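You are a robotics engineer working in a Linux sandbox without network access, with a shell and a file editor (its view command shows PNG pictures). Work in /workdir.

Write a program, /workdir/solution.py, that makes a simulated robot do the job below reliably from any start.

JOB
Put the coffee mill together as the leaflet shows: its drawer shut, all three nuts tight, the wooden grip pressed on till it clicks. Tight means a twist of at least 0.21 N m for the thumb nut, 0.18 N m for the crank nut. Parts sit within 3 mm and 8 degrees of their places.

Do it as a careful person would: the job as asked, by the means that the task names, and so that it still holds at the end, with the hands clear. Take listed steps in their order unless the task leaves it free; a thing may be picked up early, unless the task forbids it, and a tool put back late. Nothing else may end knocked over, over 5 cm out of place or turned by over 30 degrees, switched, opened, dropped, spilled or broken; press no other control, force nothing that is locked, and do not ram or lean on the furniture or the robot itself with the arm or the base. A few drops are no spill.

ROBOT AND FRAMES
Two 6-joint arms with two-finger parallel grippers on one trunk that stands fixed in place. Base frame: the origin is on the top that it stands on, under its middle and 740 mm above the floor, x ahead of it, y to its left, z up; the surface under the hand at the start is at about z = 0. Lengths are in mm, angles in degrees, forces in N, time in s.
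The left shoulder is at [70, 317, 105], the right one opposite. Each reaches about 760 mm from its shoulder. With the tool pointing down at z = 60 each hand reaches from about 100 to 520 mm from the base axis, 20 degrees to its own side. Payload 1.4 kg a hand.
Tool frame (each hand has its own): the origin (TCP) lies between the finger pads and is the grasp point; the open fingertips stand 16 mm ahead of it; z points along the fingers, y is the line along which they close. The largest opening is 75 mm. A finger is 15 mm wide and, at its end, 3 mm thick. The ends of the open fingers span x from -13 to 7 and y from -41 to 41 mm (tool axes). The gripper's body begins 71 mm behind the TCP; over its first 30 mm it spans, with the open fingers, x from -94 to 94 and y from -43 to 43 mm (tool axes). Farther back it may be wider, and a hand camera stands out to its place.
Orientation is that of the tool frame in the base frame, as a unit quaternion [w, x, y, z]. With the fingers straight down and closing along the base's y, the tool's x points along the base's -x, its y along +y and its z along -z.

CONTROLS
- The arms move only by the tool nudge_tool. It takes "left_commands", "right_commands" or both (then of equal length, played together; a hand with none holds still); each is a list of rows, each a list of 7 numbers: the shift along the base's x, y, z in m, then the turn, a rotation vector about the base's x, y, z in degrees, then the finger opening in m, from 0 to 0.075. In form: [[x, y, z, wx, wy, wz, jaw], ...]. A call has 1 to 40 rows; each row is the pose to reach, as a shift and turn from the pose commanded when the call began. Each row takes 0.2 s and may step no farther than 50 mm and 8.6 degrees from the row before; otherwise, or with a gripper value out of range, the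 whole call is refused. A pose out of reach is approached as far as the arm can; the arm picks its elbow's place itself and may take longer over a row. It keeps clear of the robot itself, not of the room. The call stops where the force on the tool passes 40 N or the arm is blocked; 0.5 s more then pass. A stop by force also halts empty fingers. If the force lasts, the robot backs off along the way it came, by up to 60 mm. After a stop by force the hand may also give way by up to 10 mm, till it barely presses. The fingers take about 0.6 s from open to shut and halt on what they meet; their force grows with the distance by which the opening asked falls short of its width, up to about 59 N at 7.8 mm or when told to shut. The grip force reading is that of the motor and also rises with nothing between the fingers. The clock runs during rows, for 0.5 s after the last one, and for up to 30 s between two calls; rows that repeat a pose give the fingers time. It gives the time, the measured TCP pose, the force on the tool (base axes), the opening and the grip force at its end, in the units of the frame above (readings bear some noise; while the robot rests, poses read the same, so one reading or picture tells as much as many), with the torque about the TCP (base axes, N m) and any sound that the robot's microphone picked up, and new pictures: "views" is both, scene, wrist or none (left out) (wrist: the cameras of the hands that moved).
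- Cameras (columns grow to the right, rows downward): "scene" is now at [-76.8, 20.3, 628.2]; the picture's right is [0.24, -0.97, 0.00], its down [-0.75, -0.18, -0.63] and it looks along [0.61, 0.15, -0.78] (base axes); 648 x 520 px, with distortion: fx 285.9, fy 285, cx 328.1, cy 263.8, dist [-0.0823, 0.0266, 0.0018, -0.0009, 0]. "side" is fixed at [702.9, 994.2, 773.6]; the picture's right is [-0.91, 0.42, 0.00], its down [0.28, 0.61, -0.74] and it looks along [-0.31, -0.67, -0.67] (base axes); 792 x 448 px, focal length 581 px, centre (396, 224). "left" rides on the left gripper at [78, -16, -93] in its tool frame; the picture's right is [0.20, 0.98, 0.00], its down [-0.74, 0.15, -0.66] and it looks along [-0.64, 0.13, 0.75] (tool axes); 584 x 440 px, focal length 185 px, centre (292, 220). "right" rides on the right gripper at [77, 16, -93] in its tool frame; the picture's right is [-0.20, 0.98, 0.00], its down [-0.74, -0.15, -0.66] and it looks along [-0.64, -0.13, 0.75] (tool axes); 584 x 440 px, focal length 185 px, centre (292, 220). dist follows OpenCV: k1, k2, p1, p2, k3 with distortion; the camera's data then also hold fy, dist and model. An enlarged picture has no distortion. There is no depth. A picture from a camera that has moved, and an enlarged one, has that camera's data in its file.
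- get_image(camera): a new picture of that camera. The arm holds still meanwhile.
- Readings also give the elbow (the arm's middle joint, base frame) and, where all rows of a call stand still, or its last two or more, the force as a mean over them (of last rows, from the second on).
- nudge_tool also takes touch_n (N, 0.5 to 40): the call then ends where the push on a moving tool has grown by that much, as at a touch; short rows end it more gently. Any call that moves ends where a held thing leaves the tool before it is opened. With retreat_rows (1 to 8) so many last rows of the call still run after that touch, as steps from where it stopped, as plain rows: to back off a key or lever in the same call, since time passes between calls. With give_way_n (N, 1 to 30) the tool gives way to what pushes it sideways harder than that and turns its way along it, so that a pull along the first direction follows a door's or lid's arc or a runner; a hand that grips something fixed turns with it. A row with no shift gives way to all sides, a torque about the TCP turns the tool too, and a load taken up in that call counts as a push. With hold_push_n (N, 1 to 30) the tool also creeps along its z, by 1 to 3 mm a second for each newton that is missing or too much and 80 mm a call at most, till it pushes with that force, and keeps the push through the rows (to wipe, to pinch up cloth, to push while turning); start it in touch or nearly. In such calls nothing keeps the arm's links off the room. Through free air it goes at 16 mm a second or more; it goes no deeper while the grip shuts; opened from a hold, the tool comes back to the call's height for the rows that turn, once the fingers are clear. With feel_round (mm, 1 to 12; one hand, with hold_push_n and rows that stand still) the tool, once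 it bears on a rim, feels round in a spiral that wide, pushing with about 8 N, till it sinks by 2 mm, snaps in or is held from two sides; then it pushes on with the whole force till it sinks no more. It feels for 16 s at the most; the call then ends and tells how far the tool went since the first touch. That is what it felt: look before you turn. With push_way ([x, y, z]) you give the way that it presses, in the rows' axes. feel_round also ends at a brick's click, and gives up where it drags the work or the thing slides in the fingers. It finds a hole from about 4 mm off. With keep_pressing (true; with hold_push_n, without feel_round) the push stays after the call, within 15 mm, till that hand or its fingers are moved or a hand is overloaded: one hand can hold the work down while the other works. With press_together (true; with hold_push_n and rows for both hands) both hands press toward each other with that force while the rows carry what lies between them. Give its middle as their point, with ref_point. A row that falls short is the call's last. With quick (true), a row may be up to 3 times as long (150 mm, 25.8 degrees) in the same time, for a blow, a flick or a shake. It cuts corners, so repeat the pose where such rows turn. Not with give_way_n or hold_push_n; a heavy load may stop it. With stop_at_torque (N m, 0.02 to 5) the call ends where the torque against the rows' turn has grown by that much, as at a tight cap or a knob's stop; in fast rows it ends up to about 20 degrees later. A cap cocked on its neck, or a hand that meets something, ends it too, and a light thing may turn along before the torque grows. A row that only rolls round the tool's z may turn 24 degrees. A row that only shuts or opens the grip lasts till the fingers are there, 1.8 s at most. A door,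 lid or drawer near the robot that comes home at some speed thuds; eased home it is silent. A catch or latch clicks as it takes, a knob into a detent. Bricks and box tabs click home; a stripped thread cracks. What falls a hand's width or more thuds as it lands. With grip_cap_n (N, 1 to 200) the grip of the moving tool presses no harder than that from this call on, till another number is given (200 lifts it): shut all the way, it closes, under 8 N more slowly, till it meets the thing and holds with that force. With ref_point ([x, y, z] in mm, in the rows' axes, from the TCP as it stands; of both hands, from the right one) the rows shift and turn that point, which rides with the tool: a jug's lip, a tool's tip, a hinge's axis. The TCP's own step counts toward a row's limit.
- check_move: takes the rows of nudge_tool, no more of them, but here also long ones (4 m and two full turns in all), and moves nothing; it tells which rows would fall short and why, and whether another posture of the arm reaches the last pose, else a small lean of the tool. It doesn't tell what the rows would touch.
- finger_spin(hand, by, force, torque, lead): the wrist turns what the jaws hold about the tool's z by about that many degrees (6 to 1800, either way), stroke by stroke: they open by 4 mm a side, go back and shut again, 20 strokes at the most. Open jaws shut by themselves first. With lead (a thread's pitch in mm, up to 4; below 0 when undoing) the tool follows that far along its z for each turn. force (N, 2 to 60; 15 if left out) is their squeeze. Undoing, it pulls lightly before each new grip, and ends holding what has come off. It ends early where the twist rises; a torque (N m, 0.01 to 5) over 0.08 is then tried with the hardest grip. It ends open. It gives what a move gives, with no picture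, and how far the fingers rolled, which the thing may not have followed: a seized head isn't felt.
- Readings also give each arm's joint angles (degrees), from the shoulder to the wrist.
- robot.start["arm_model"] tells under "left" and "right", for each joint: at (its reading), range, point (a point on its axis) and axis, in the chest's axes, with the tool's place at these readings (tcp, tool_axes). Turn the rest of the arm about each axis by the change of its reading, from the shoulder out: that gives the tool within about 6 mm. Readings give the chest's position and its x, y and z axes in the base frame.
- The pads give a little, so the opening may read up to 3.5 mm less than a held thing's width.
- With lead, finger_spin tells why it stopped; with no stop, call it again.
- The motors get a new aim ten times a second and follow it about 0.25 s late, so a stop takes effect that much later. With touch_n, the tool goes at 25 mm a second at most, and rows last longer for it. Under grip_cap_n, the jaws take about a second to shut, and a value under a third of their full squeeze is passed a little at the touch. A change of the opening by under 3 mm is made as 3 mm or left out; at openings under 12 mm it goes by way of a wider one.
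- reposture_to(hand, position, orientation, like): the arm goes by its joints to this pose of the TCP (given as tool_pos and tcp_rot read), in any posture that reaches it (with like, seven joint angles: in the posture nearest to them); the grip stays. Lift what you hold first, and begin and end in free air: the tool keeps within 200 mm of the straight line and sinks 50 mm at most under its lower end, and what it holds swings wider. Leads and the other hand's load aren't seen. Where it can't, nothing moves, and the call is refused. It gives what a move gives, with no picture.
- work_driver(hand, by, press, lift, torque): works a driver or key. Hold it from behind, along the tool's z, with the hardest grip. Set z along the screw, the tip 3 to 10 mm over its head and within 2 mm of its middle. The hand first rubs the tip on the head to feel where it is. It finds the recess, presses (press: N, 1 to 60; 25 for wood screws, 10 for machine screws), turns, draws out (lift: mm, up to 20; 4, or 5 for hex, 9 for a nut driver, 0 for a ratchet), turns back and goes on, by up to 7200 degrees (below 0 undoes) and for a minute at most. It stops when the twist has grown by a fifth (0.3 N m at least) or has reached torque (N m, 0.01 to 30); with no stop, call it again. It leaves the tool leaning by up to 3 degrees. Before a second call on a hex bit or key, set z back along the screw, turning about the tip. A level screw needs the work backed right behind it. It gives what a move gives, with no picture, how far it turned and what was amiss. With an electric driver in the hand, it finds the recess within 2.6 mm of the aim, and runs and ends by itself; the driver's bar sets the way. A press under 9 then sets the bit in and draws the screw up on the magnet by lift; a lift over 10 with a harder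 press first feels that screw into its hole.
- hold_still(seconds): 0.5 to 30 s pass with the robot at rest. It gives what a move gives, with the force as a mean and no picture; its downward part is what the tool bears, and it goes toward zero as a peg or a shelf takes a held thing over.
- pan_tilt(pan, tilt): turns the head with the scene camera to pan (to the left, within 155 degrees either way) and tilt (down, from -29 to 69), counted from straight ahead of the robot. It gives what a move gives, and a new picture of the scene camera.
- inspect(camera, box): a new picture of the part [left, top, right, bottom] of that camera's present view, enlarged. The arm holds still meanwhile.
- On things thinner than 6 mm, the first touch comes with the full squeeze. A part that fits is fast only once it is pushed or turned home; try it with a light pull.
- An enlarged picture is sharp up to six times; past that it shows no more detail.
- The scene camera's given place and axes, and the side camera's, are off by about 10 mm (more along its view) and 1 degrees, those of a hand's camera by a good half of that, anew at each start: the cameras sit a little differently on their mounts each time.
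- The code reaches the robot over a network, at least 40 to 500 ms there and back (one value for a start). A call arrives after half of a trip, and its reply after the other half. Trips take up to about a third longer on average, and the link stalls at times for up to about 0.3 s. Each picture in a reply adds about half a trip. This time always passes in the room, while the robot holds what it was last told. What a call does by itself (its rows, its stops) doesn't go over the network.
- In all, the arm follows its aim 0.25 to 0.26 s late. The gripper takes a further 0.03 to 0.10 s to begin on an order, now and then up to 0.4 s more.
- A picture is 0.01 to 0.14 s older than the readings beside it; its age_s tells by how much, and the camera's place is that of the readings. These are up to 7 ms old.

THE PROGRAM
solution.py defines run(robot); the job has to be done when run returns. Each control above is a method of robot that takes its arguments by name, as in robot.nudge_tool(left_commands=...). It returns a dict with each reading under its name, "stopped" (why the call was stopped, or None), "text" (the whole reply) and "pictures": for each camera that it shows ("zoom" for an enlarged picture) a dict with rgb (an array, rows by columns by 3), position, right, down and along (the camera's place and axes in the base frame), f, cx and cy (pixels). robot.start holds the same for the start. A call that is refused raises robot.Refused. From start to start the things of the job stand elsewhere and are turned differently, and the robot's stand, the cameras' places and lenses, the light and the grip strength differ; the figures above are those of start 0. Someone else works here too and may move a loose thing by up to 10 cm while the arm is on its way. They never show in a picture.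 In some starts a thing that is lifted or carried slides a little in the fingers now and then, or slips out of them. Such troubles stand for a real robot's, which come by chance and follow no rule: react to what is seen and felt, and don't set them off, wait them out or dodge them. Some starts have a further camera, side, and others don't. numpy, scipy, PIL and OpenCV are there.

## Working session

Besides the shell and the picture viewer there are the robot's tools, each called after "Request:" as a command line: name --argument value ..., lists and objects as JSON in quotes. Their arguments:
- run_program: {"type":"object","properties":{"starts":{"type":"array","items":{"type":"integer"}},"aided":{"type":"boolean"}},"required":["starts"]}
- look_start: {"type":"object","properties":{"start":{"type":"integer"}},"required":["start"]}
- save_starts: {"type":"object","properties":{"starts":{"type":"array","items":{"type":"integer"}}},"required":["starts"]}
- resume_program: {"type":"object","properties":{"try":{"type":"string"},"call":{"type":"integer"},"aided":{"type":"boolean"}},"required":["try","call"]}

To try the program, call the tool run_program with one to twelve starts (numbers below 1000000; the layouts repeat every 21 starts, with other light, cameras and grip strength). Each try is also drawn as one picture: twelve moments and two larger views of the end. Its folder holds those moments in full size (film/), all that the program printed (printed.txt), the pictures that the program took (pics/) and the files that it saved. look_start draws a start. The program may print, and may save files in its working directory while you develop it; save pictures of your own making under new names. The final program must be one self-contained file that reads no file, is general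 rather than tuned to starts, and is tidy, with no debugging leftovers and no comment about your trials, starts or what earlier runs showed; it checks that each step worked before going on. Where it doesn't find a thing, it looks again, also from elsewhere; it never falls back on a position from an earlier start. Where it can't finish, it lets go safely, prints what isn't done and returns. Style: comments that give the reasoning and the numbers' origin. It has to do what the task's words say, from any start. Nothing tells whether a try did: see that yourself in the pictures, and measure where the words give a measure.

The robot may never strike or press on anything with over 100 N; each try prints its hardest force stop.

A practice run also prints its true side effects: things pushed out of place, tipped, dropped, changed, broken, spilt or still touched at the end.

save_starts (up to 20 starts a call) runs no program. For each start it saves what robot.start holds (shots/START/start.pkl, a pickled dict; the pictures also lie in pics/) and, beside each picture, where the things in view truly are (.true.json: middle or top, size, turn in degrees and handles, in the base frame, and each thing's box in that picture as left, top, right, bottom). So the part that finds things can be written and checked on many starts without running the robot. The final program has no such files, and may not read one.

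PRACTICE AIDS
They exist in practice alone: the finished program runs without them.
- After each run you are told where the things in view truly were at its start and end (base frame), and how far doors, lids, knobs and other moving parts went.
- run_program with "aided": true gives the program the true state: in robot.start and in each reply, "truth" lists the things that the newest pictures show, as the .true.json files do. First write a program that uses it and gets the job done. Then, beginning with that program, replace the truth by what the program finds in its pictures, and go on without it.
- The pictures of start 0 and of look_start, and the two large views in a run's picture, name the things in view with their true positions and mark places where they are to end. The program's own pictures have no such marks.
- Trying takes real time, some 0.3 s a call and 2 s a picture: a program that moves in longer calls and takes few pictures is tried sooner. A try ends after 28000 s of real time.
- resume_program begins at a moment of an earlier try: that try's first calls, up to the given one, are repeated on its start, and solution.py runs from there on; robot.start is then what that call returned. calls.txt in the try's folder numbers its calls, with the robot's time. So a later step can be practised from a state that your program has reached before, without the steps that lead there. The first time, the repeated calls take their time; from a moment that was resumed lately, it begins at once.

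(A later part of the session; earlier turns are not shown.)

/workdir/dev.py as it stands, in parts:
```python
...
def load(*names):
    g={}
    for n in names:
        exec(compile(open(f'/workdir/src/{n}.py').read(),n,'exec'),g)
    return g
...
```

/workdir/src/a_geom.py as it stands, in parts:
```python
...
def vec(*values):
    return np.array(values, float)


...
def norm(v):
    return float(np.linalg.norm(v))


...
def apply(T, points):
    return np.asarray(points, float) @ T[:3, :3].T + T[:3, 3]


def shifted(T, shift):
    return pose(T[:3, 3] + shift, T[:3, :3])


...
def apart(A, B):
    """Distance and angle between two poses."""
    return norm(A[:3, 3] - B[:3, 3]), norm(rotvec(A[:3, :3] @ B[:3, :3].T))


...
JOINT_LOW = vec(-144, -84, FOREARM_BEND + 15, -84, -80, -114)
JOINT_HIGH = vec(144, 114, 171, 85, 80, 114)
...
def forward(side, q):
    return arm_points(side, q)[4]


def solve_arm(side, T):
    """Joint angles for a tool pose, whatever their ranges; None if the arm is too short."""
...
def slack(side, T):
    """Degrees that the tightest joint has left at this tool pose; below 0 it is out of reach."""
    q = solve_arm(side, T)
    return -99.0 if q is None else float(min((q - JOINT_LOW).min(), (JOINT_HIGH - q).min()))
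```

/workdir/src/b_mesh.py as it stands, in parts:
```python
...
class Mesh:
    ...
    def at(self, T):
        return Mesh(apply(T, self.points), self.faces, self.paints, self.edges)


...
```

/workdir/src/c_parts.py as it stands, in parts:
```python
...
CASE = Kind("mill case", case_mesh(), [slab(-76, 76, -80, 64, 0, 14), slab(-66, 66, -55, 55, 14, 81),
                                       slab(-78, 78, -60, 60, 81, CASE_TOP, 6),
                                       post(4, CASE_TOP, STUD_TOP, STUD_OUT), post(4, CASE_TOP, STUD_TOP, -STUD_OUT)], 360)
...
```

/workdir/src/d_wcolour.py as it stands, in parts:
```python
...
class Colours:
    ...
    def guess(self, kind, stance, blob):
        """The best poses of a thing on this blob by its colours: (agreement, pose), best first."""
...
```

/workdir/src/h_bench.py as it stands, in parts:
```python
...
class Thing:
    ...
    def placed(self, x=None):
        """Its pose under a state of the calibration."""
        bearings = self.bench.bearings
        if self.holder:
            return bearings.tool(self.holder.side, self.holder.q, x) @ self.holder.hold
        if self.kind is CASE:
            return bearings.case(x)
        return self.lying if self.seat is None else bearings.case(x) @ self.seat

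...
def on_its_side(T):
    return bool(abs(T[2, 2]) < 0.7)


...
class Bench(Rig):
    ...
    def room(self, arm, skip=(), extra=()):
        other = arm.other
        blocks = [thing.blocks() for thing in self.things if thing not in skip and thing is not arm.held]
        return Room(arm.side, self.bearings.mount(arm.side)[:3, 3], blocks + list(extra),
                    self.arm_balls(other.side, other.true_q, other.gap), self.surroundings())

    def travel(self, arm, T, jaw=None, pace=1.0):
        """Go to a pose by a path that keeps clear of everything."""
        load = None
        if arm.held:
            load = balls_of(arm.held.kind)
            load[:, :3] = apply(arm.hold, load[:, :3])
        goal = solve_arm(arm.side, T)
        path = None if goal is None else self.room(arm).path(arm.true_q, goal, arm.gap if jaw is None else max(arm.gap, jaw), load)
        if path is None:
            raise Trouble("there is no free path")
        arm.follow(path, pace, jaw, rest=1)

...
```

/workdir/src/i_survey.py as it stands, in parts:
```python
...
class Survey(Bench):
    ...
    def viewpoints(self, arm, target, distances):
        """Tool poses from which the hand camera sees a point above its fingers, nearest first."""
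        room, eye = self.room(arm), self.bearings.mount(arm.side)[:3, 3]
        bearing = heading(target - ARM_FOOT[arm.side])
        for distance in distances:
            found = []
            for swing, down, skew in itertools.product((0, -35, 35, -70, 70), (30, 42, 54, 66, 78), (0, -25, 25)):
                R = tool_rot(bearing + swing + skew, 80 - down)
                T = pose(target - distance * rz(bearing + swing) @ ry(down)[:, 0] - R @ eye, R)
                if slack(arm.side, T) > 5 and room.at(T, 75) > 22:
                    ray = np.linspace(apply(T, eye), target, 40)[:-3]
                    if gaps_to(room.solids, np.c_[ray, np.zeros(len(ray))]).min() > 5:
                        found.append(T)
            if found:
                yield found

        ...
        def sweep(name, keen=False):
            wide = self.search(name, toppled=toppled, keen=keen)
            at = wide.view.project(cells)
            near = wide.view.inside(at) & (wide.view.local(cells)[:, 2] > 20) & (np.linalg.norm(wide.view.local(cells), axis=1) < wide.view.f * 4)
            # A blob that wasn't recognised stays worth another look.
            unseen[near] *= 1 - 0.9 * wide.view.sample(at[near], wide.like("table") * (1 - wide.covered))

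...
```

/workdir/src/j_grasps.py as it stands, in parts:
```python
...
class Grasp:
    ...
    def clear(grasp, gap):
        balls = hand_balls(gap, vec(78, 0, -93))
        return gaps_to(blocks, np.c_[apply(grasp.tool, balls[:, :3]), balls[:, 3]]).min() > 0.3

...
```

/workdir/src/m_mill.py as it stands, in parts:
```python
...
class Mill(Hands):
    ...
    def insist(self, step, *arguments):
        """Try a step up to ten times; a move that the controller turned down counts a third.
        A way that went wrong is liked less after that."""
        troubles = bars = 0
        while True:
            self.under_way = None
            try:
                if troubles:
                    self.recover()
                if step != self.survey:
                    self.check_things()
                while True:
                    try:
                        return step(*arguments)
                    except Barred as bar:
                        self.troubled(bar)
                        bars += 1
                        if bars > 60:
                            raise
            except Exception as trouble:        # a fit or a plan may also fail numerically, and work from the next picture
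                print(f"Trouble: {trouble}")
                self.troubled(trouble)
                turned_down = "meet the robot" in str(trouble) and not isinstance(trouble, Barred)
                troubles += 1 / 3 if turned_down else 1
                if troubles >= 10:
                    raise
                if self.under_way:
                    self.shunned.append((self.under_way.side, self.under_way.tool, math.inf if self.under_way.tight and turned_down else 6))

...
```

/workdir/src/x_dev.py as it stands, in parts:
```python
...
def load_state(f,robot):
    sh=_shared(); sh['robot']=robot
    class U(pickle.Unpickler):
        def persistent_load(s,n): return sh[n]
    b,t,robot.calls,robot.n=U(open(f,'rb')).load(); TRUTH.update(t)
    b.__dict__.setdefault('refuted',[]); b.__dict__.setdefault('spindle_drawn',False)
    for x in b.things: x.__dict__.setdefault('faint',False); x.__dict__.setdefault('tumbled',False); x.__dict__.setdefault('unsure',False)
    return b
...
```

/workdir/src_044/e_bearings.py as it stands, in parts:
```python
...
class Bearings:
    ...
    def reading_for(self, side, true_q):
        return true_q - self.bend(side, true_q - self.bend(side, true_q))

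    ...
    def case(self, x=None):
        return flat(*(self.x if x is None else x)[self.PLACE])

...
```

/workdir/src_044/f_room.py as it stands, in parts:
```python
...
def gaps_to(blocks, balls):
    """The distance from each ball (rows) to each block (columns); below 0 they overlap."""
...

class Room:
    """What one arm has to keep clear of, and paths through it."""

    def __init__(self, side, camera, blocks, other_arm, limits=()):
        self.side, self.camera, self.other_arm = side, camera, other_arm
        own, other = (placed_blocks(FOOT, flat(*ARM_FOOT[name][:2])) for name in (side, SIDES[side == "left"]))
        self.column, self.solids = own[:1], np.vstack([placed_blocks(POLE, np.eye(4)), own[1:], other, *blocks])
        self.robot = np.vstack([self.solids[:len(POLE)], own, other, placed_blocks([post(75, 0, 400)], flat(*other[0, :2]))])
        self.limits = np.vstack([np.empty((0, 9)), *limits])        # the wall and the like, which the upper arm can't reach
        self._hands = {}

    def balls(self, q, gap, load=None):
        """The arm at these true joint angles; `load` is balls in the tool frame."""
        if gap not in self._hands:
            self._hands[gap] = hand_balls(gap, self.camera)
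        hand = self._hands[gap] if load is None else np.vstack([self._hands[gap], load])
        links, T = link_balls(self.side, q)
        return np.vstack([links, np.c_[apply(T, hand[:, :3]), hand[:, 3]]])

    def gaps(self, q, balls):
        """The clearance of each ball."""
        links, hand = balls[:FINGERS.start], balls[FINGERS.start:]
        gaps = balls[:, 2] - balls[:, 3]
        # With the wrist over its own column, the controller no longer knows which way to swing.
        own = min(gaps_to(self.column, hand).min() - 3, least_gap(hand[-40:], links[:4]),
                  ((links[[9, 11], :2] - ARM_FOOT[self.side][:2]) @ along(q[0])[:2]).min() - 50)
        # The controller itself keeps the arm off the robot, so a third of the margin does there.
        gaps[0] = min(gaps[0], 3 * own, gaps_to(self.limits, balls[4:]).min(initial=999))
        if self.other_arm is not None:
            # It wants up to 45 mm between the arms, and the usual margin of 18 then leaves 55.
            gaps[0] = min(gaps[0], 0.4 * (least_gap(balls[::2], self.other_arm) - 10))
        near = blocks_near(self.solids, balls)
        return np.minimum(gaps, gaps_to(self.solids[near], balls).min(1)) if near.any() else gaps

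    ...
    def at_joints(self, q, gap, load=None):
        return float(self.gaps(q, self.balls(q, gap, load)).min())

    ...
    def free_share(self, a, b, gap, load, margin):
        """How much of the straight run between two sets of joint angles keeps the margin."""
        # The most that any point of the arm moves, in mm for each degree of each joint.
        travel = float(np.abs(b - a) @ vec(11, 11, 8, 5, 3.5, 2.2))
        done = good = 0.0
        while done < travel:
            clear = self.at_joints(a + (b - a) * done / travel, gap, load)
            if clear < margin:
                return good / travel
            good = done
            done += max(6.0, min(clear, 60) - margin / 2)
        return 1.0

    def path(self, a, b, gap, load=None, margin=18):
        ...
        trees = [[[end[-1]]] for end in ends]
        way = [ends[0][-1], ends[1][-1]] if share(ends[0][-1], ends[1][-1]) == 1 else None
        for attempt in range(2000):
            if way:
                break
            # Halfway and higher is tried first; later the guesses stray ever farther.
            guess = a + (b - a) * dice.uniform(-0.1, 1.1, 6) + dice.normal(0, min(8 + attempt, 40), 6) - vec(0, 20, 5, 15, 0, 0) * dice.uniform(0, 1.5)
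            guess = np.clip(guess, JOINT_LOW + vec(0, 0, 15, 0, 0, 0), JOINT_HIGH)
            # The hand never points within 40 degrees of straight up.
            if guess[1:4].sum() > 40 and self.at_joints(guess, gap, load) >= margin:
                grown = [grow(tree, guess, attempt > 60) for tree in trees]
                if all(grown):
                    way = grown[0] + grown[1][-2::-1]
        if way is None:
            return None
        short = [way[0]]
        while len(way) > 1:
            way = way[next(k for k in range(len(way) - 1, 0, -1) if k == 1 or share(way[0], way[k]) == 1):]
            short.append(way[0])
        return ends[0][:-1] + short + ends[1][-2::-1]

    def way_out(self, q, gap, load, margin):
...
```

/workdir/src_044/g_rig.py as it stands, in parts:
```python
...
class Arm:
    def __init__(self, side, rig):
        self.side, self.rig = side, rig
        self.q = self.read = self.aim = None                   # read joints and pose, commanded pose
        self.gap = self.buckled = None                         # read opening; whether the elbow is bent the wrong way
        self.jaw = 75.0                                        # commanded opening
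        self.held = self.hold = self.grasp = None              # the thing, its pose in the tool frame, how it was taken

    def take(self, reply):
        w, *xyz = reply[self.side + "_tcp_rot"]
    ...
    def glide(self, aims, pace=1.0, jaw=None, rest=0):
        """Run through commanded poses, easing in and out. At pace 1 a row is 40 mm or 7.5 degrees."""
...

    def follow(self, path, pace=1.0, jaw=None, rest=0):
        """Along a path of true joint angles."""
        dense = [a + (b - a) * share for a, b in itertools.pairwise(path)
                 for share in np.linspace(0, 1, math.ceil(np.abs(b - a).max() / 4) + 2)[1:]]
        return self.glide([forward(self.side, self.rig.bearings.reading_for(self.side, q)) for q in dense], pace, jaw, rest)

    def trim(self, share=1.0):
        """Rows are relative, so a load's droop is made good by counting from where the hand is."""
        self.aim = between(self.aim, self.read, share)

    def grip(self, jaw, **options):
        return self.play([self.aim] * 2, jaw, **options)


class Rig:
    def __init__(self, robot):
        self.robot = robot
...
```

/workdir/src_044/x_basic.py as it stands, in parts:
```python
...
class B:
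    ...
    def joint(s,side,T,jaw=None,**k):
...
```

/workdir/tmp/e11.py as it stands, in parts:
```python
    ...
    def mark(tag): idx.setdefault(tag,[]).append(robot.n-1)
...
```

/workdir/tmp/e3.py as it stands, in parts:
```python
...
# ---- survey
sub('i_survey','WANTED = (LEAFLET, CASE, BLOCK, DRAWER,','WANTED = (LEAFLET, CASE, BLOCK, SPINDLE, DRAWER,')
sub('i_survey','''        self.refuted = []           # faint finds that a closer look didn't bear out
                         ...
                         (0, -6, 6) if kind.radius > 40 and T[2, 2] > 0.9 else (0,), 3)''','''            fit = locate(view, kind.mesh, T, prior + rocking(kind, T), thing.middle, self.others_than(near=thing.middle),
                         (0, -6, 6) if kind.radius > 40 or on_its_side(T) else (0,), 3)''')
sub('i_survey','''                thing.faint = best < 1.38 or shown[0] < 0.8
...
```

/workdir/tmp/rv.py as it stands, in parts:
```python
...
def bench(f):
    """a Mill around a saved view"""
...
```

```bash
cd /workdir && cat src/d_wcolour.py
```

```text
# --------------------------------------------------------------------------------------
# Colour. Light and colour cast differ from camera to camera, so a pixel's tint (log red/green,
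# log blue/green, log green) is counted from the table's. Each paint is the box of tints that
# its faces were measured to have.
# --------------------------------------------------------------------------------------

DARK = ((0.07, 0.07, -1.6), (0.15, 0.15, -0.45))
PALE_WOOD = ((0.20, -0.27, -0.8), (0.40, -0.12, 0.4))
YELLOW = ((0.10, -0.60, -0.8), (0.38, -0.25, 0.7))
PAINTS = {"table": ((-0.02, -0.03, -1.0), (0.035, 0.035, 0.5)),
          "black": DARK, "iron": DARK, "plinth": DARK,
          "steel": ((0.07, 0.07, -0.3), (0.14, 0.14, 0.6)),
          "mirror": ((-0.02, -0.02, -1.0), (0.045, 0.045, -0.25)),
          "white": ((0.065, -0.02, -0.5), (0.14, 0.06, 0.6)),
          "beech": PALE_WOOD, "oak": PALE_WOOD,
          "brass": YELLOW, "bronze": YELLOW,
          "walnut": ((0.22, -0.14, -1.4), (0.45, 0.03, -0.25)),
          "red": ((0.50, -0.02, -1.7), (1.20, 0.15, -0.4)),
          "blue": ((-0.40, 0.30, -0.9), (-0.05, 0.80, 0.3))}
TINT_BLUR = vec(0.03, 0.03, 0.15)


def tints(view):
    logs = np.log(cv2.GaussianBlur(view.rgb.astype(np.float32), (0, 0), 1.0) + 6)
    return np.dstack([logs[..., 0] - logs[..., 1], logs[..., 2] - logs[..., 1], logs[..., 1]])


def table_tint(view):
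    """The table is the greenest of the picture's common tints."""
    tint = tints(view)[::4, ::4].reshape(-1, 3)
    counts, reds, blues = np.histogram2d(tint[:, 0], tint[:, 1], 100, [[-0.5, 0.5], [-0.6, 0.4]])
    counts = ndimage.gaussian_filter(counts, 1.5)
    peaks = np.argwhere((counts == ndimage.maximum_filter(counts, 7)) & (counts > 0.06 * counts.max()))
    red, blue = peaks[peaks.sum(1).argmin()]
    return np.median(tint[np.abs(tint[:, :2] - (reds[red], blues[blue]) - 0.005).max(1) < 0.03], 0)


def fill(mask, view, points, faces=None, grow=0.0):
    """Mark where a mesh, or else the hull of some points, shows in a view, `grow` mm wider."""
    local = view.local(points)
    ahead = local[:, 2] > 15
    if ahead.sum() < 3:
        return
    at = np.round(np.clip(view.pixels(local), -5000, 5000)).astype(np.int32)
    width = int(min(2 * grow * view.f / np.median(local[ahead, 2]), 200))
    for corners in [cv2.convexHull(at[ahead])] if faces is None else at[faces[ahead[faces].all(1)]]:
        cv2.fillConvexPoly(mask, corners, 1)
        if width > 1:
            cv2.polylines(mask, [corners], True, 1, width)


class Colours:
    """What the pixels of a view look like. Those of `covered` tell nothing, since the robot or a
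    known thing shows there; those of `beyond` lie past the table's edge."""

    def __init__(self, view, table):
        self.view, self.tint, self._likeness = view, tints(view) - table, {}
        # The table is brighter in some places than in others.
        sample = self.tint[::6, ::6].reshape(-1, 3)
        self.tint[..., 2] -= np.median(np.r_[np.zeros(300), sample[np.abs(sample[:, :2]).max(1) < 0.04, 2]])
        self.covered, self.beyond = view.blind.copy(), np.ones_like(view.blind)
        green = cv2.findNonZero(cv2.morphologyEx((self.like("table") > 0.7).astype(np.uint8), cv2.MORPH_OPEN, np.ones((7, 7))))
        self.table_hull = np.zeros((0, 2), np.int32) if green is None else cv2.convexHull(green)[:, 0]
        if len(self.table_hull):
            cv2.fillConvexPoly(self.beyond, self.table_hull, 0)

    def like(self, paint):
        if PAINTS[paint] not in self._likeness:
            low, high = np.array(PAINTS[paint], np.float32)
            out = np.maximum(np.maximum(low - self.tint, self.tint - high), 0) / TINT_BLUR.astype(np.float32)
            self._likeness[PAINTS[paint]] = np.exp(-0.5 * np.einsum("ijk,ijk->ij", out, out))
        return self._likeness[PAINTS[paint]]

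    def blobs(self, keen=False, least=50.0):
        """Patches of over `least` square mm that are neither table nor known, as pixels; largest first.
        From afar, bright steel has the table's tint; a `keen` look takes any light or dark speck as well."""
        strange = self.like("table") < 0.4
        if keen:
            light = np.clip(self.tint[..., 2] * 50 + 128, 0, 255).astype(np.uint8)
            strange |= cv2.absdiff(light, cv2.medianBlur(light, 21)) > 14
        strange = (strange & (self.covered == 0) & (self.beyond == 0)).astype(np.uint8)
        count, labels, stats, middles = cv2.connectedComponentsWithStats(cv2.morphologyEx(strange, cv2.MORPH_OPEN, np.ones((2, 2))))
        areas = stats[:, 4] * (self.view.local(self.view.on_level(middles, 0))[:, 2] / self.view.f) ** 2
        return [np.argwhere(labels == k)[:, ::-1] for k in 1 + np.argsort(-areas[1:]) if areas[k] > least]

    def area(self, paint, blob):
        """The square mm of a blob that show a paint."""
        depth = self.view.local(self.view.on_level(blob.mean(0), 0))[2]
        return self.like(paint)[blob[:, 1], blob[:, 0]].sum() * (depth / self.view.f) ** 2

    def agreement(self, mesh, T, shifts=((0, 0),)):
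        """How well a mesh's paints show where it is drawn, with bare table around it: up to 1, for
        each of these shifts in pixels. Also the share of it that is in sight."""
        view = self.view
        points, paints, _ = patches(view, mesh, T, count=70)
        known = np.isin(paints, list(PAINTS))
        inner, paints = view.project(apply(T, points[known])), paints[known]
        hull = cv2.convexHull(np.clip(view.project(apply(T, mesh.points)), -5000, 5000).astype(np.float32))[:, 0]
        if len(inner) < 5 or len(hull) < 3:
            return np.zeros(len(shifts)), np.zeros(len(shifts))
        ends = np.cumsum(np.linalg.norm(hull - np.roll(hull, 1, 0), axis=1))
        outer = np.column_stack([np.interp(np.arange(32) / 32 * ends[-1], ends, hull[:, k], period=ends[-1]) for k in (0, 1)])
        away = outer - outer.mean(0)
        lengths = np.linalg.norm(away, axis=1, keepdims=True) + 1e-9
        outer += away / lengths * (2 + 0.12 * lengths.mean())

        def looked_up(at):
            spots = np.round(at + np.asarray(shifts)[:, None]).astype(int)
            x, y = np.clip(spots, 0, view.size.astype(int) - 1).transpose(2, 0, 1)
            return x, y, view.inside(spots, 0) & (self.covered[y, x] == 0)

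        x, y, open_ = looked_up(inner)
        own = np.zeros(x.shape)
        for paint in set(paints):
            own[:, paints == paint] = self.like(paint)[y[:, paints == paint], x[:, paints == paint]]
        inside = ((1.3 * own - 0.3 - 0.4 * self.like("table")[y, x] * (paints != "mirror")) * open_).sum(1) / (open_.sum(1) + 0.05 * len(inner))
        shown = open_.mean(1)
        x, y, open_ = looked_up(outer)
        open_ &= self.beyond[y, x] == 0
        main = max(sorted(set(paints)), key=lambda paint: (paint != "mirror") * (paints == paint).sum())
        outside = ((self.like("table")[y, x] - self.like(main)[y, x]) * open_).sum(1) / (open_.sum(1) + 3)
        return 0.6 * inside + 0.45 * outside, shown

    def guess(self, kind, stance, blob):
        """The best poses of a thing on this blob by its colours: (agreement, pose), best first."""
        view, centre = self.view, self.view.on_level(blob.mean(0), 0)
        size = kind.radius * view.f / view.local(centre)[2]
        stride = max(size / 6, 1.5)
        spots = np.unique(np.round(blob[::int(stride)] / stride), axis=0) * stride
        spots = np.unique(np.vstack([spots + stride * vec(i, j) for i in (-2, 0, 2) for j in (-2, 0, 2)]), axis=0)
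        spots = spots[::len(spots) // 3000 + 1]
        period = kind.period if abs(stance[2, 2]) > 0.9 else 360
        found = []
        for yaw in range(0, period or 1, 4 if kind is SPINDLE else 15):
            at = centre
            # The perspective changes over a large blob, so the mesh is drawn again where it did best.
            for _ in range(2):
                T = flat(*at[:2], yaw) @ stance
                score, shown = self.agreement(kind.mesh, T, spots - view.project(at))
                score *= np.clip(shown / 0.6, 0, 1)
                before, at = at, view.on_level(spots[score.argmax()], 0)
                if norm(at - before) < 25:
                    break
            found.append((float(score.max()), shifted(T, at - before)))
        found.sort(key=lambda pair: -pair[0])
        return [(score, T) for k, (score, T) in enumerate(found)
                if all(abs(wrap(rotvec(T @ inv(P))[2], period or 1)) > 20 for _, P in found[:k])]

    def straight_feet(self, length):
        """Poses of boards that face the camera: where the table ends on a straight line of this length."""
        view, bare = self.view, (self.like("table") > 0.5).astype(np.uint8)
        inner = cv2.erode(1 - self.beyond, np.ones((9, 9))) & (1 - self.covered)
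        ends = cv2.dilate(bare, np.ones((3, 3))) & (1 - bare) & inner
        points = view.on_level(np.argwhere(ends)[:, ::-1], 0)
        points = points[np.linalg.norm(points, axis=1) < 1200]
        # Along a line, its edge counts for it, bare table against it, and what is covered neither way.
        support = np.where(cv2.dilate(ends, np.ones((3, 3))), 1, np.where(self.covered, 0.2, -bare.astype(float))).astype(np.float32)
        marks, window = np.arange(-1200, 1200, 10.0), round(length / 10)
        stencil = np.r_[-np.ones(3), np.ones(window), -np.ones(3)] / window
        found = []
        for yaw in range(0, 180, 2):
            counts, offsets = np.histogram(points @ along(yaw + 90), np.arange(-1200, 1200, 5))
            for k in np.argsort(-counts)[:3]:
                line = np.outer(marks, along(yaw)) + (offsets[k] + 2.5) * along(yaw + 90)
                at = view.project(line)
                score = np.convolve(view.sample(at, support) * view.inside(at), stencil, "same")
                T = flat(*line[score.argmax(), :2], yaw)
                found.append((score.max(), T if T[:3, 1] @ (T[:3, 3] - view.camera[:3, 3]) > 0 else T @ flat(0, 0, 180)))
        kept = []
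        for score, T in sorted(found, key=lambda pair: -pair[0]):
            if score > 0.35 and all(distance > 70 or angle > 15 for distance, angle in (apart(T, P) for P in kept)):
                kept.append(T)
        return kept[:5]
```

```bash
cd /workdir && sed -n '/^ARM_FOOT/,$p' src/a_geom.py | head -120; grep -n "would meet" runs/045_start153/replies.txt | cut -c1-420 | head -6; grep -c "would meet" runs/045_start1*/replies.txt
```

```text
ARM_FOOT = {"left": vec(60, 300, 105), "right": vec(60, -300, 105)}
SHOULDER_OUT, UPPER_ARM, FOREARM, WRIST = 20.0, 264.0, vec(-60, 0, 245), 74.0
HAND = vec(44, 0, 166.3)            # the TCP, from where the wrist's yaw and roll axes cross
FOREARM_LENGTH = norm(FOREARM)
FOREARM_BEND = math.degrees(math.atan2(-FOREARM[0], FOREARM[2]))
# The elbow is straight at FOREARM_BEND. It is kept 15 degrees short of that, which leaves 4 mm
# of reach for corrections. The rest stay 4 degrees inside their stops.
JOINT_LOW = vec(-144, -84, FOREARM_BEND + 15, -84, -80, -114)
JOINT_HIGH = vec(144, 114, 171, 85, 80, 114)


def joints_from_reading(side, angles):
    sign = -1 if side == "left" else 1
    return vec(sign * angles[0], angles[1], angles[3], angles[4], sign * (angles[5] - 90), sign * angles[6])


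def reading_from_joints(side, q):
    sign = -1 if side == "left" else 1
    return [float(angle) for angle in (sign * q[0], q[1], 0, q[2], q[3], 90 + sign * q[4], sign * q[5])]


def arm_points(side, q):
    """Shoulder, elbow, wrist, the wrist's crossing point, and the tool's pose."""
    R = rz(q[0])
    shoulder = ARM_FOOT[side] + R[:, 0] * SHOULDER_OUT
    elbow = shoulder + R @ ry(q[1])[:, 2] * UPPER_ARM
    wrist = elbow + R @ ry(q[1] + q[2]) @ FOREARM
    R = R @ ry(q[1] + q[2] + q[3])
    cross = wrist + R[:, 2] * WRIST
    R = R @ rx(q[4]) @ rz(q[5])
    return shoulder, elbow, wrist, cross, pose(cross + R @ HAND, R)


def forward(side, q):
    return arm_points(side, q)[4]


def solve_arm(side, T):
    """Joint angles for a tool pose, whatever their ranges; None if the arm is too short."""
    d = T[:3, 3] - T[:3, :3] @ HAND - ARM_FOOT[side]
    azimuth = heading(d)
    M = rz(-azimuth) @ T[:3, :3]
    yaw = math.asin(max(-1.0, min(1.0, -M[1, 2])))
    pitch = math.atan2(M[0, 2], M[2, 2]) % (2 * math.pi)
    roll = math.atan2(M[1, 0], M[1, 1])
    out = math.hypot(d[0], d[1]) - SHOULDER_OUT - WRIST * math.sin(pitch)
    up = d[2] - WRIST * math.cos(pitch)
    cosine = (out ** 2 + up ** 2 - UPPER_ARM ** 2 - FOREARM_LENGTH ** 2) / (2 * UPPER_ARM * FOREARM_LENGTH)
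    if abs(cosine) > 1:
        return None
    bend = math.acos(cosine)
    shoulder = math.atan2(out, up) - math.atan2(FOREARM_LENGTH * math.sin(bend), UPPER_ARM + FOREARM_LENGTH * cosine)
    shoulder, elbow = math.degrees(shoulder), math.degrees(bend) + FOREARM_BEND
    return vec(azimuth, shoulder, elbow, math.degrees(pitch) - shoulder - elbow, math.degrees(yaw), math.degrees(roll))


def slack(side, T):
    """Degrees that the tightest joint has left at this tool pose; below 0 it is out of reach."""
    q = solve_arm(side, T)
    return -99.0 if q is None else float(min((q - JOINT_LOW).min(), (JOINT_HIGH - q).min()))
378:#378 516.1 [637] nudge_tool [10] ['left hand out of reach, approached as far as the arm can: row 8 (row 8: the arm would meet the other arm; short by 6.0 mm and 2.0 degrees)', "left joints allow a turn about the tool's z of: [30.0, -130.0]"] ('left', [250.2, 267.0, 273.2], [0.8, -0.8, 3.2], 45.2, 0.2, [8.0, -36.6, 0.0, 101.1, 71.6, 89.0, 4.5])
589:#589 790.5 [1077] nudge_tool [31] ["right hand out of reach, approached as far as the arm can: row 30 (row 30: the arm would meet the robot's body; short by 6.0 mm and 2.0 degrees)", "right joints allow a turn about the tool's z of: [0.0, -150.0]"] ('right', [-101.4, -69.1, 153.7], [-1.1, 1.2, 0.7], 0.0, 35.3, [126.0, -8.8, 0.0, 106.4, 60.6, 97.0, 20.2])
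596:#596 796.5 [1088] nudge_tool [40] ["right hand out of reach, approached as far as the arm can: row 15 (row 15: the arm would meet the robot's body; short by 3.0 mm and 1.0 degrees)", "right joints allow a turn about the tool's z of: [10.0, 0.0]"] ('right', [-14.3, -294.1, 102.6], [-1.0, 0.8, 2.4], 0.0, 34.7, [143.4, -36.6, 0.0, 135.6, 87.1, 64.5, -54.6])
606:#606 801.6 [1102] nudge_tool [32] ["right hand out of reach, approached as far as the arm can: row 1 (row 1: the arm would meet the robot's body; short by 3.0 mm and 2.0 degrees)", "right joints allow a turn about the tool's z of: [10.0, 0.0]"] ('right', [-14.5, -293.8, 102.3], [-0.2, -1.0, -1.1], 0.0, 34.8, [143.3, -36.5, 0.0, 135.6, 87.0, 64.5, -54.2])
616:#616 807.0 [1115] nudge_tool [32] ["right hand out of reach, approached as far as the arm can: row 1 (row 1: the arm would meet the robot's body; short by 5.0 mm and 2.0 degrees)", "right joints allow a turn about the tool's z of: [10.0, 0.0]"] ('right', [-14.3, -293.9, 102.5], [-2.5, 0.0, 1.1], 0.0, 35.6, [143.2, -36.6, 0.0, 135.6, 87.1, 64.5, -54.3])
626:#626 812.1 [1129] nudge_tool [32] ["right hand out of reach, approached as far as the arm can: row 1 (row 1: the arm would meet the robot's body; short by 4.0 mm and 2.0 degrees)", "right joints allow a turn about the tool's z of: [10.0, 0.0]"] ('right', [-14.4, -293.8, 102.4], [-1.1, -0.5, 0.9], 0.0, 34.7, [143.2, -36.6, 0.0, 135.6, 87.0, 64.5, -54.3])
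runs/045_start147/replies.txt:15
runs/045_start149/replies.txt:23
runs/045_start150/replies.txt:0
runs/045_start151/replies.txt:0
runs/045_start153/replies.txt:30
runs/045_start154/replies.txt:0
runs/045_start156/replies.txt:2
runs/045_start158/replies.txt:0
runs/045_start159/replies.txt:0
runs/045_start164/replies.txt:13
```

```bash
cd /workdir && grep -h "check_move" runs/04*/replies.txt | grep meet | cut -d' ' -f4- | cut -c1-420 | awk 'NR%25==1' | head -8; echo; for r in runs/04[0-5]*; do grep -h "nudge_tool" $r/replies.txt | grep meet | sed "s#^#$(basename $r) #"; done | sed -E "s/out of reach, approached as far as the arm can: //; s/\"(left|right) joints allow[^\"]*\"//" | cut -c1-300 | grep -v "045_start153" | awk 'NR%3==1' | head -40
```

```text
check_move [1] ["left hand would fall short: row 1 (row 1: the arm would meet the robot's body; short by 12.0 mm and 1.0 degrees; no clear posture reaches the last pose from here; it does with the tool turned by [6.0, 13.0, 5.0] degrees about the base axes)"] False
check_move [1] ["left hand would fall short: row 1 (row 1: the arm would meet the robot's body; short by 80.0 mm and 17.0 degrees; no clear posture reaches the last pose from here)"] False
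check_move [1] ["left hand would fall short: row 1 (row 1: the arm would meet the robot's body; short by 110.0 mm and 56.0 degrees; no clear posture reaches the last pose from here)"] False
check_move [1] ["left hand would fall short: row 1 (row 1: the arm would meet the robot's body; short by 176.0 mm and 131.0 degrees; another posture of the arm reaches the last pose)"] False

042_start108 #206 284.0 [392] nudge_tool [7] ["left hand row 4 (row 4: the arm would meet the robot's body; short by 7.0 mm and 0.0 degrees)", ] ('left', [106.9, 162.9, 35.0], [2.0, 1.8, 3.0], 34.8, 0.0, [49.5, -34.8, 0.0, 150.0, 60.4, 57.1, -90.1])
042_start111 #346 469.9 [656] nudge_tool [10] ['left hand row 8 (row 8: the arm would meet the other arm; short by 10.0 mm and 4.0 degrees)', ] ('left', [249.6, 268.8, 276.3], [0.3, 1.8, 0.8], 45.2, 0.1, [7.6, -36.3, 0.0, 100.1, 72.4, 89.4, 5.2])
042_start111 #451 549.2 [823] nudge_tool [3] ["right hand row 1 (row 1: the arm would meet the robot's body; short by 13.0 mm and 5.0 degrees)", ] ('right', [-84.5, -77.4, 152.2], [0.7, -2.1, -0.6], 0.0, 46.1, [125.7, -8.7, 0.0, 106.1, 64.5, 98.1, 14.6])
042_start111 #593 690.1 [1056] nudge_tool [26] ["right hand row 22 (row 22: the arm would meet the robot's body; short by 27.0 mm and 5.0 degrees)", ] ('right', [-77.9, -40.4, 245.2], [3.9, -9.5, 1.7], 0.0, 45.8, [135.3, -9.8, 0.0, 92.5, 76.5, 135.2, 77.7])
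042_start111 #702 794.1 [1293] nudge_tool [19] ["left hand row 15 (row 15: the arm would meet the robot's body; short by 25.0 mm and 0.0 degrees)", ] ('left', [-80.6, 92.7, 232.0], [-0.2, 6.1, 5.6], 45.2, 0.2, [124.8, -10.9, 0.0, 89.6, 79.6, 97.1, 24.1])
042_start111 #951 1011.9 [1827] nudge_tool [32] ["left hand row 26 (row 26: the arm would meet the robot's body; short by 26.0 mm and 7.0 degrees)", ] ('left', [-129.0, 46.9, 297.6], [0.6, 10.3, 3.2], 44.8, 0.0, [124.3, -24.3, 0.0, 100.6, 45.8, 88.7, 12.5])
042_start111 #1089 1135.2 [2123] nudge_tool [26] ["right hand row 22 (row 22: the arm would meet the robot's body; short by 27.0 mm and 5.0 degrees)", ] ('right', [-77.4, -43.8, 243.0], [3.5, -12.2, 1.9], 0.0, 45.9, [135.3, -9.8, 0.0, 92.5, 77.1, 134.3, 77.0])
042_start111 #1202 1235.1 [2341] nudge_tool [19] ["left hand row 15 (row 15: the arm would meet the robot's body; short by 25.0 mm and 0.0 degrees)", ] ('left', [-82.4, 92.5, 233.4], [-1.2, 6.8, 4.8], 45.2, 0.1, [125.4, -10.8, 0.0, 89.3, 79.6, 97.7, 24.3])
042_start111 #1452 1439.3 [2803] nudge_tool [32] ["left hand row 26 (row 26: the arm would meet the robot's body; short by 29.0 mm and 8.0 degrees)", ] ('left', [-127.7, 45.8, 300.2], [2.5, 8.6, 1.1], 44.8, 0.1, [123.3, -24.5, 0.0, 100.6, 45.5, 87.3, 12.0])
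042_start111 #1591 1552.9 [3068] nudge_tool [26] ["right hand row 22 (row 22: the arm would meet the robot's body; short by 27.0 mm and 5.0 degrees)", ] ('right', [-76.3, -41.4, 244.9], [4.0, -12.0, 2.2], 0.0, 45.8, [135.4, -9.8, 0.0, 92.5, 76.8, 135.5, 76.8])
042_start111 #1704 1653.2 [3296] nudge_tool [19] ["left hand row 15 (row 15: the arm would meet the robot's body; short by 27.0 mm and 0.0 degrees)", ] ('left', [-81.4, 92.7, 233.8], [-0.4, 8.2, 2.3], 45.2, 0.0, [125.0, -10.7, 0.0, 89.1, 79.8, 97.3, 24.0])
042_start111 #1944 1856.5 [3778] nudge_tool [32] ["left hand row 29 (row 29: the arm would meet the robot's body; short by 24.0 mm and 6.0 degrees)", ] ('left', [-154.0, 52.8, 191.5], [-0.5, -0.2, 1.7], 45.2, 0.0, [127.6, -6.2, 0.0, 98.2, 58.6, 92.7, 36.6])
042_start111 #1947 1859.2 [3783] nudge_tool [10] ["left hand row 2 (row 2: the arm would meet the robot's body; short by 4.0 mm and 7.0 degrees)", ] ('left', [-153.9, 52.9, 191.3], [-0.6, 0.7, 1.1], 45.2, 0.2, [127.6, -6.2, 0.0, 98.2, 58.6, 92.7, 36.6])
042_start111 #2154 2042.0 [4225] nudge_tool [40] ["right hand row 40 (row 40: the arm would meet the robot's body; short by 8.0 mm and 3.0 degrees)", , 'hardest press of base, trunk or arm so far: 40 N', 'stops so far: 1'] ('right', [-80.9, -78.8, 152.9], [0.8, -3.3, -3.3], 0.0, 46.0, [125.7, -8.9, 
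042_start111 #2188 2079.3 [4303] nudge_tool [21] ["left hand row 1 (row 1: the arm would meet the robot's body; short by 6.0 mm and 1.0 degrees)", , 'hardest press of base, trunk or arm so far: 40 N', 'stops so far: 1'] ('left', [-83.0, 93.5, 232.7], [3.3, 6.9, 0.9], 45.2, 0.1, [125.4, -10.4, 0.0, 8
042_start111 #2388 2250.5 [4721] nudge_tool [8] ["left hand row 1 (row 1: the arm would meet the robot's body; short by 4.0 mm and 2.0 degrees)", , 'hardest press of base, trunk or arm so far: 40 N', 'stops so far: 1'] ('left', [-152.5, 51.0, 188.6], [0.3, 0.0, 0.0], 45.2, 0.0, [127.4, -5.7, 0.0, 98
042_start111 #2447 2305.8 [4854] nudge_tool [26] ["right hand row 22 (row 22: the arm would meet the robot's body; short by 28.0 mm and 5.0 degrees)", , 'hardest press of base, trunk or arm so far: 40 N', 'stops so far: 1'] ('right', [-77.3, -41.2, 245.5], [3.4, -14.7, 0.8], 0.0, 45.4, [135.5, -9.4,
042_start113 #599 652.2 [1068] nudge_tool [24] ["left hand row 20 (row 20: the arm would meet the robot's body; short by 40.0 mm and 7.0 degrees)", ] ('left', [-133.5, 88.7, 225.1], [0.9, 0.4, -1.2], 0.0, 38.8, [126.9, -9.0, 0.0, 91.4, 75.8, 93.9, 63.2])
042_start113 #888 913.6 [1663] nudge_tool [32] ["right hand row 30 (row 30: the arm would meet the robot's body; short by 25.0 mm and 0.0 degrees)", ] ('right', [-87.4, -94.6, 162.9], [2.4, -1.1, -2.6], 57.1, 0.1, [128.9, -16.0, 0.0, 110.3, 62.6, 100.2, 20.7])
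042_start118 #719 1166.2 [3286] nudge_tool [36] ["left hand row 1 (row 1: the arm would meet the robot's body; short by 11.0 mm and 0.0 degrees)", ] ('left', [148.2, 236.4, 56.6], [-1.2, -0.6, 1.0], 50.4, 0.0, [-13.7, -7.1, 0.0, 142.0, 72.5, 69.7, 37.3])
044_start134 #86 124.0 [129] nudge_tool [17] ['right hand row 16 (row 16: the arm would meet the other arm; short by 9.0 mm and 0.0 degrees)', ] ('right', [194.0, 132.8, 59.3], [-0.9, -3.9, -1.3], 40.3, 0.0, [72.8, 38.7, 0.0, 66.9, 60.3, 89.7, -0.8])
045_start147 #368 448.3 [612] nudge_tool [13] ["right hand row 1 (row 1: the arm would meet the robot's body; short by 6.0 mm and 2.0 degrees)", ] ('right', [-177.0, -73.2, 315.1], [0.6, 0.5, -1.7], 75.0, 0.0, [133.4, -21.8, 0.0, 96.4, 45.6, 87.4, 11.9])
045_start147 #552 658.5 [983] nudge_tool [39] ["right hand row 32 (row 32: the arm would meet the robot's body; short by 9.0 mm and 2.0 degrees)", ] ('right', [-177.2, -73.8, 308.3], [0.7, -2.6, -4.6], 75.0, 0.0, [133.4, -21.6, 0.0, 97.2, 45.7, 87.4, 12.1])
045_start147 #675 804.0 [1225] nudge_tool [21] ["left hand row 8 (row 8: the arm would meet the robot's body; short by 6.0 mm and 3.0 degrees)", ] ('left', [54.3, 223.7, 90.5], [-0.3, 2.6, -1.5], 0.0, 41.1, [96.5, -24.3, 0.0, 134.0, 81.6, 97.7, 26.4])
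045_start147 #738 879.0 [1349] nudge_tool [31] ["left hand row 27 (row 27: the arm would meet the robot's body; short by 5.0 mm and 2.0 degrees)", ] ('left', [-90.4, 75.0, 152.2], [0.3, 1.7, -0.3], 0.0, 41.8, [128.7, -7.8, 0.0, 105.5, 68.4, 110.3, 56.1])
045_start147 #929 1094.6 [1717] nudge_tool [13] ["right hand row 1 (row 1: the arm would meet the robot's body; short by 6.0 mm and 2.0 degrees)", ] ('right', [-176.4, -73.0, 314.2], [0.2, -0.5, -0.1], 75.0, 0.0, [133.2, -22.0, 0.0, 96.8, 45.4, 87.2, 12.0])
045_start149 #322 475.3 [601] nudge_tool [17] ["right hand row 14 (row 14: the arm would meet the robot's body; short by 21.0 mm and 8.0 degrees)", ] ('right', [-60.3, -90.4, 149.4], [1.3, -3.2, -4.4], 57.2, 0.0, [122.1, -15.7, 0.0, 112.4, 63.9, 86.5, -26.7])
045_start149 #364 521.4 [701] nudge_tool [9] ["left hand row 1 (row 1: the arm would meet the robot's body; short by 8.0 mm and 2.0 degrees)", ] ('left', [-133.7, 43.1, 305.4], [-0.5, -1.2, 0.8], 0.0, 39.0, [122.4, -23.2, 0.0, 99.0, 46.9, 89.2, 32.0])
045_start149 #473 657.6 [964] nudge_tool [40] ["left hand row 26 (row 26: the arm would meet the robot's body; short by 15.0 mm and 7.0 degrees)", ] ('left', [-44.8, 215.7, 118.4], [-0.1, 1.8, -0.8], 0.0, 39.1, [117.7, -7.4, 0.0, 120.5, 85.0, 76.2, 19.3])
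045_start149 #830 1240.2 [1837] nudge_tool [32] ["left hand row 25 (row 25: the arm would meet the robot's body; short by 10.0 mm and 2.0 degrees)", , 'stops so far: 1, the hardest at 44 N'] ('left', [-159.5, 77.5, 278.4], [-1.2, -2.7, 3.5], 0.0, 28.2, [124.1, -16.7, 0.0, 94.1, 59.6, 81.2, 46.4])
045_start149 #865 1321.2 [1959] nudge_tool [29] ["left hand row 22 (row 22: the arm would meet the robot's body; short by 11.0 mm and 7.0 degrees)", , 'stops so far: 1, the hardest at 44 N'] ('left', [-62.7, 128.5, 116.5], [0.3, -1.1, 1.8], 0.0, 27.8, [109.7, -17.9, 0.0, 123.0, 61.9, 64.7, -19.6])
045_start164 #314 467.3 [589] nudge_tool [32] ["left hand row 2 (row 2: the arm would meet the robot's body; short by 12.0 mm and 4.0 degrees)", ] ('left', [-147.8, 11.9, 172.1], [-1.9, -1.9, 0.1], 0.0, 38.6, [128.9, 9.4, 0.0, 83.6, 70.7, 108.6, 54.8])
045_start164 #335 489.7 [631] nudge_tool [32] ["left hand row 2 (row 2: the arm would meet the robot's body; short by 15.0 mm and 5.0 degrees)", ] ('left', [-147.1, 20.4, 171.9], [-2.3, -2.7, 1.9], 0.0, 38.7, [128.5, 8.5, 0.0, 84.4, 71.4, 106.1, 53.6])
045_start164 #408 600.4 [795] nudge_tool [36] ["right hand row 29 (row 29: the arm would meet the robot's body; short by 6.0 mm and 3.0 degrees)", , 'the right forearm leant on something, up to 5 N'] ('right', [-64.1, -145.8, 140.1], [2.3, -2.2, -2.0], 75.0, 0.1, [117.6, -14.5, 0.0, 113.7, 75.9, 87.
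045_start164 #615 925.3 [1242] nudge_tool [35] ["right hand row 29 (row 29: the arm would meet the robot's body; short by 20.0 mm and 8.0 degrees)", ] ('right', [-63.8, -141.3, 142.2], [3.2, -4.2, -3.0], 75.0, 0.0, [117.8, -14.3, 0.0, 112.9, 75.8, 88.5, 44.9])
045_start164 #830 1259.6 [1692] nudge_tool [36] ["right hand row 33 (row 33: the arm would meet the robot's body; short by 28.0 mm and 0.0 degrees)", ] ('right', [-81.6, -77.2, 153.1], [1.3, -2.5, -1.6], 75.0, 0.1, [127.6, -6.4, 0.0, 103.6, 72.0, 110.4, 56.3])
```

```bash
cd /workdir && cp -r src src_045 && cat > tmp/e1.py <<'EOF'
from tmp.ed import *
sub('h_bench','''        if self.kind is CASE:
            return bearings.case(x)''','''        if self.kind is CASE and self in self.bench.things:
            return bearings.case(x)''')
sub('i_survey','''(0, -6, 6) if kind.radius > 40 or on_its_side(T) else (0,), 3)''','''(0, -6, 6) if kind.radius > 40 or on_its_side(T) else (0,), 3, restarts=6 * (kind is CASE))''')
sub('i_survey','''                if slack(arm.side, T) > 5 and room.at(T, 75) > 22:''','''                # Swung round by over 105 degrees, the arm is soon stopped by the pole.
                if slack(arm.side, T) > 5 and abs(solve_arm(arm.side, T)[0]) < 105 and room.at(T, 75) > 22:''')
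sub('f_room','''class Room:
    """What''','''def sweep(a, b):
    """The most that any point of the arm moves between two sets of joint angles, in mm."""
    return float(np.abs(b - a) @ vec(11, 11, 8, 5, 3.5, 2.2))


class Room:
    """What''')
sub('f_room','''        self._hands = {}
''','''        self.barred, self._hands = (), {}                           # joint angles that the controller has turned down
''')
sub('f_room','''gaps_to(self.limits, balls[4:]).min(initial=999))''','''gaps_to(self.limits, balls[4:]).min(initial=999), *(sweep(q, p) / 4 for p in self.barred))''')
sub('f_room','''        # The most that any point of the arm moves, in mm for each degree of each joint.
        travel = float(np.abs(b - a) @ vec(11, 11, 8, 5, 3.5, 2.2))
        done = good = 0.0''','''        travel, done, good = sweep(a, b), 0.0, 0.0''')
sub('f_room','''            if guess[1:4].sum() > 40 and self''','''            if guess[1:4].sum() > 40 and abs(guess[0]) < max(100, abs(a[0]) + 5, abs(b[0]) + 5) and self''')
sub('f_room','''            # The hand never points within 40 degrees of straight up.''','''            # The hand never points within 40 degrees of straight up, nor swings round behind the robot.''')
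sub('f_room','''        return ends[0][:-1] + short + ends[1][-2::-1]
''','''        return ends[0][:-1] + (short if load is None else self.kept_low(short, gap, load, margin)) + ends[1][-2::-1]

    def kept_low(self, way, gap, load, margin):
        """A thing is best carried low and over bare table: if it slips from under 70 mm it stays where it
        falls, and from higher up it bounces and rolls off. Bends a path that way, one point at a time."""
        def marked(q):
            T = forward(self.side, q)
            x, y, z = apply(T, load[:, :3].mean(0))
            return q, T, 1 + z / 80 + 2 * np.clip(1 - gaps_to(self.solids, np.array([(x, y, 15, 0)])).min() / 80, 0, 1)

        def cost(*marks):
            """Each stretch counts by the time that it takes."""
            return sum(norm(vec(*apart(A, B)) / (40, 7.5)) * (r + s) for (_, A, r), (_, B, s) in itertools.pairwise(marks))

        marks = [marked(a + (b - a) * share) for a, b in itertools.pairwise(way)
                 for share in np.linspace(0, 1, math.ceil(sweep(a, b) / 130), endpoint=False)] + [marked(way[-1])]
        dice = np.random.default_rng(0)
        for k in list(range(1, len(marks) - 1)) * 60:
            before, now, after = marks[k - 1:k + 2]
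            smooth = now[0] + ((before[0] + after[0]) / 2 - now[0]) * dice.uniform(0, 0.8, 6)
            q = solve_arm(self.side, shifted(forward(self.side, smooth), dice.normal((0, 0, -8), 14)))
            if q is None or (q < JOINT_LOW + 3).any() or (q > JOINT_HIGH - 3).any() or cost(before, marked(q), after) >= cost(before, now, after):
                continue
            # The hand cuts corners by some 10 mm, so these points keep that much more clear.
            if self.at_joints(q, gap, load) > 30 and all(self.free_share(p, q, gap, load, margin) == 1 for p in (before[0], after[0])):
                marks[k] = marked(q)
        return [mark[0] for mark in marks]
''')
sub('h_bench','''        goal = solve_arm(arm.side, T)
        path = None if goal is None else self.room(arm).path(''','''        goal, room = solve_arm(arm.side, T), self.room(arm)
        room.barred = arm.barred
        path = None if goal is None else room.path(''')
sub('g_rig','''        self.held = self.hold = self.grasp = None              # the thing, its pose in the tool frame, how it was taken
''','''        self.held = self.hold = self.grasp = None              # the thing, its pose in the tool frame, how it was taken
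        self.barred = []                                       # joint angles at which the controller stopped a travel
''')
cut('g_rig','    def follow(self','    def trim(','''    def follow(self, path, pace=1.0, jaw=None, rest=0):
        """Along a path of true joint angles. Where the controller won't go on, the arm backs up the way it came."""
        dense = [a + (b - a) * share for a, b in itertools.pairwise(path)
                 for share in np.linspace(0, 1, math.ceil(np.abs(b - a).max() / 4) + 2)[1:]]
        aims = [forward(self.side, self.rig.bearings.reading_for(self.side, q)) for q in dense]
        try:
            return self.glide(aims, pace, jaw, rest)
        except Trouble as trouble:
            if "meet the robot" in str(trouble):
                k = int(np.argmin([sweep(q, self.true_q) for q in dense]))
                self.barred = self.barred[-3:] + dense[k + 1:k + 2]
                if k:
                    self.glide(aims[max(k - 8, 0):k][::-1], pace)
            raise

''')
sub('m_mill','''        troubles = bars = 0
''','''        troubles = bars = 0
        for arm in self.arms.values():
            arm.barred = []
''')
sub('x_dev',"    for x in b.things: x.__dict__","    for x in b.arms.values(): x.__dict__.setdefault('barred',[])\n    for x in b.things: x.__dict__")
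EOF
PYTHONPATH=. python3 tmp/e1.py && ./mk && grep -n "def sweep\|sweep(" src/*.py | cut -c1-140; cat simall; cat tmp/fake.py
```

```text
src/f_room.py:85:def sweep(a, b):
src/f_room.py:117:        gaps[0] = min(gaps[0], 3 * own, gaps_to(self.limits, balls[4:]).min(initial=999), *(sweep(q, p) / 4 for p in self.
src/f_room.py:138:        travel, done, good = sweep(a, b), 0.0, 0.0
src/f_room.py:201:                 for share in np.linspace(0, 1, math.ceil(sweep(a, b) / 130), endpoint=False)] + [marked(way[-1])]
src/g_rig.py:126:                k = int(np.argmin([sweep(q, self.true_q) for q in dense]))
src/i_survey.py:261:        def sweep(name, keen=False):
src/i_survey.py:268:        sweep("scene")
src/i_survey.py:283:                    sweep(name, keen=not glimpsed)
src/i_survey.py:286:                sweep("scene")
#!/bin/bash
cd /workdir; A=(); B=(); i=0; for k in "$@"; do if ((i%2)); then B+=($k); else A+=($k); fi; i=$((i+1)); done
./py tmp/sim.py "${A[@]}" "" > tmp/o1.txt 2>/dev/null & ./py tmp/sim.py "${B[@]}" "" > tmp/o2.txt 2>/dev/null; wait; cat tmp/o1.txt tmp/o2.txt | sort -n | cut -c1-200
import dev,json,sys,time,glob,os,pickle,numpy as np
g=dev.load(*[os.path.basename(f)[:-3] for f in sorted(glob.glob('/workdir/src/[a-w]_*.py'))]); globals().update(g)
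src=open('/workdir/src/x_dev.py').read(); exec(src[src.index('NAMES='):src.index('def true_pose')])
L=json.load(open('/workdir/layouts.json'))
```

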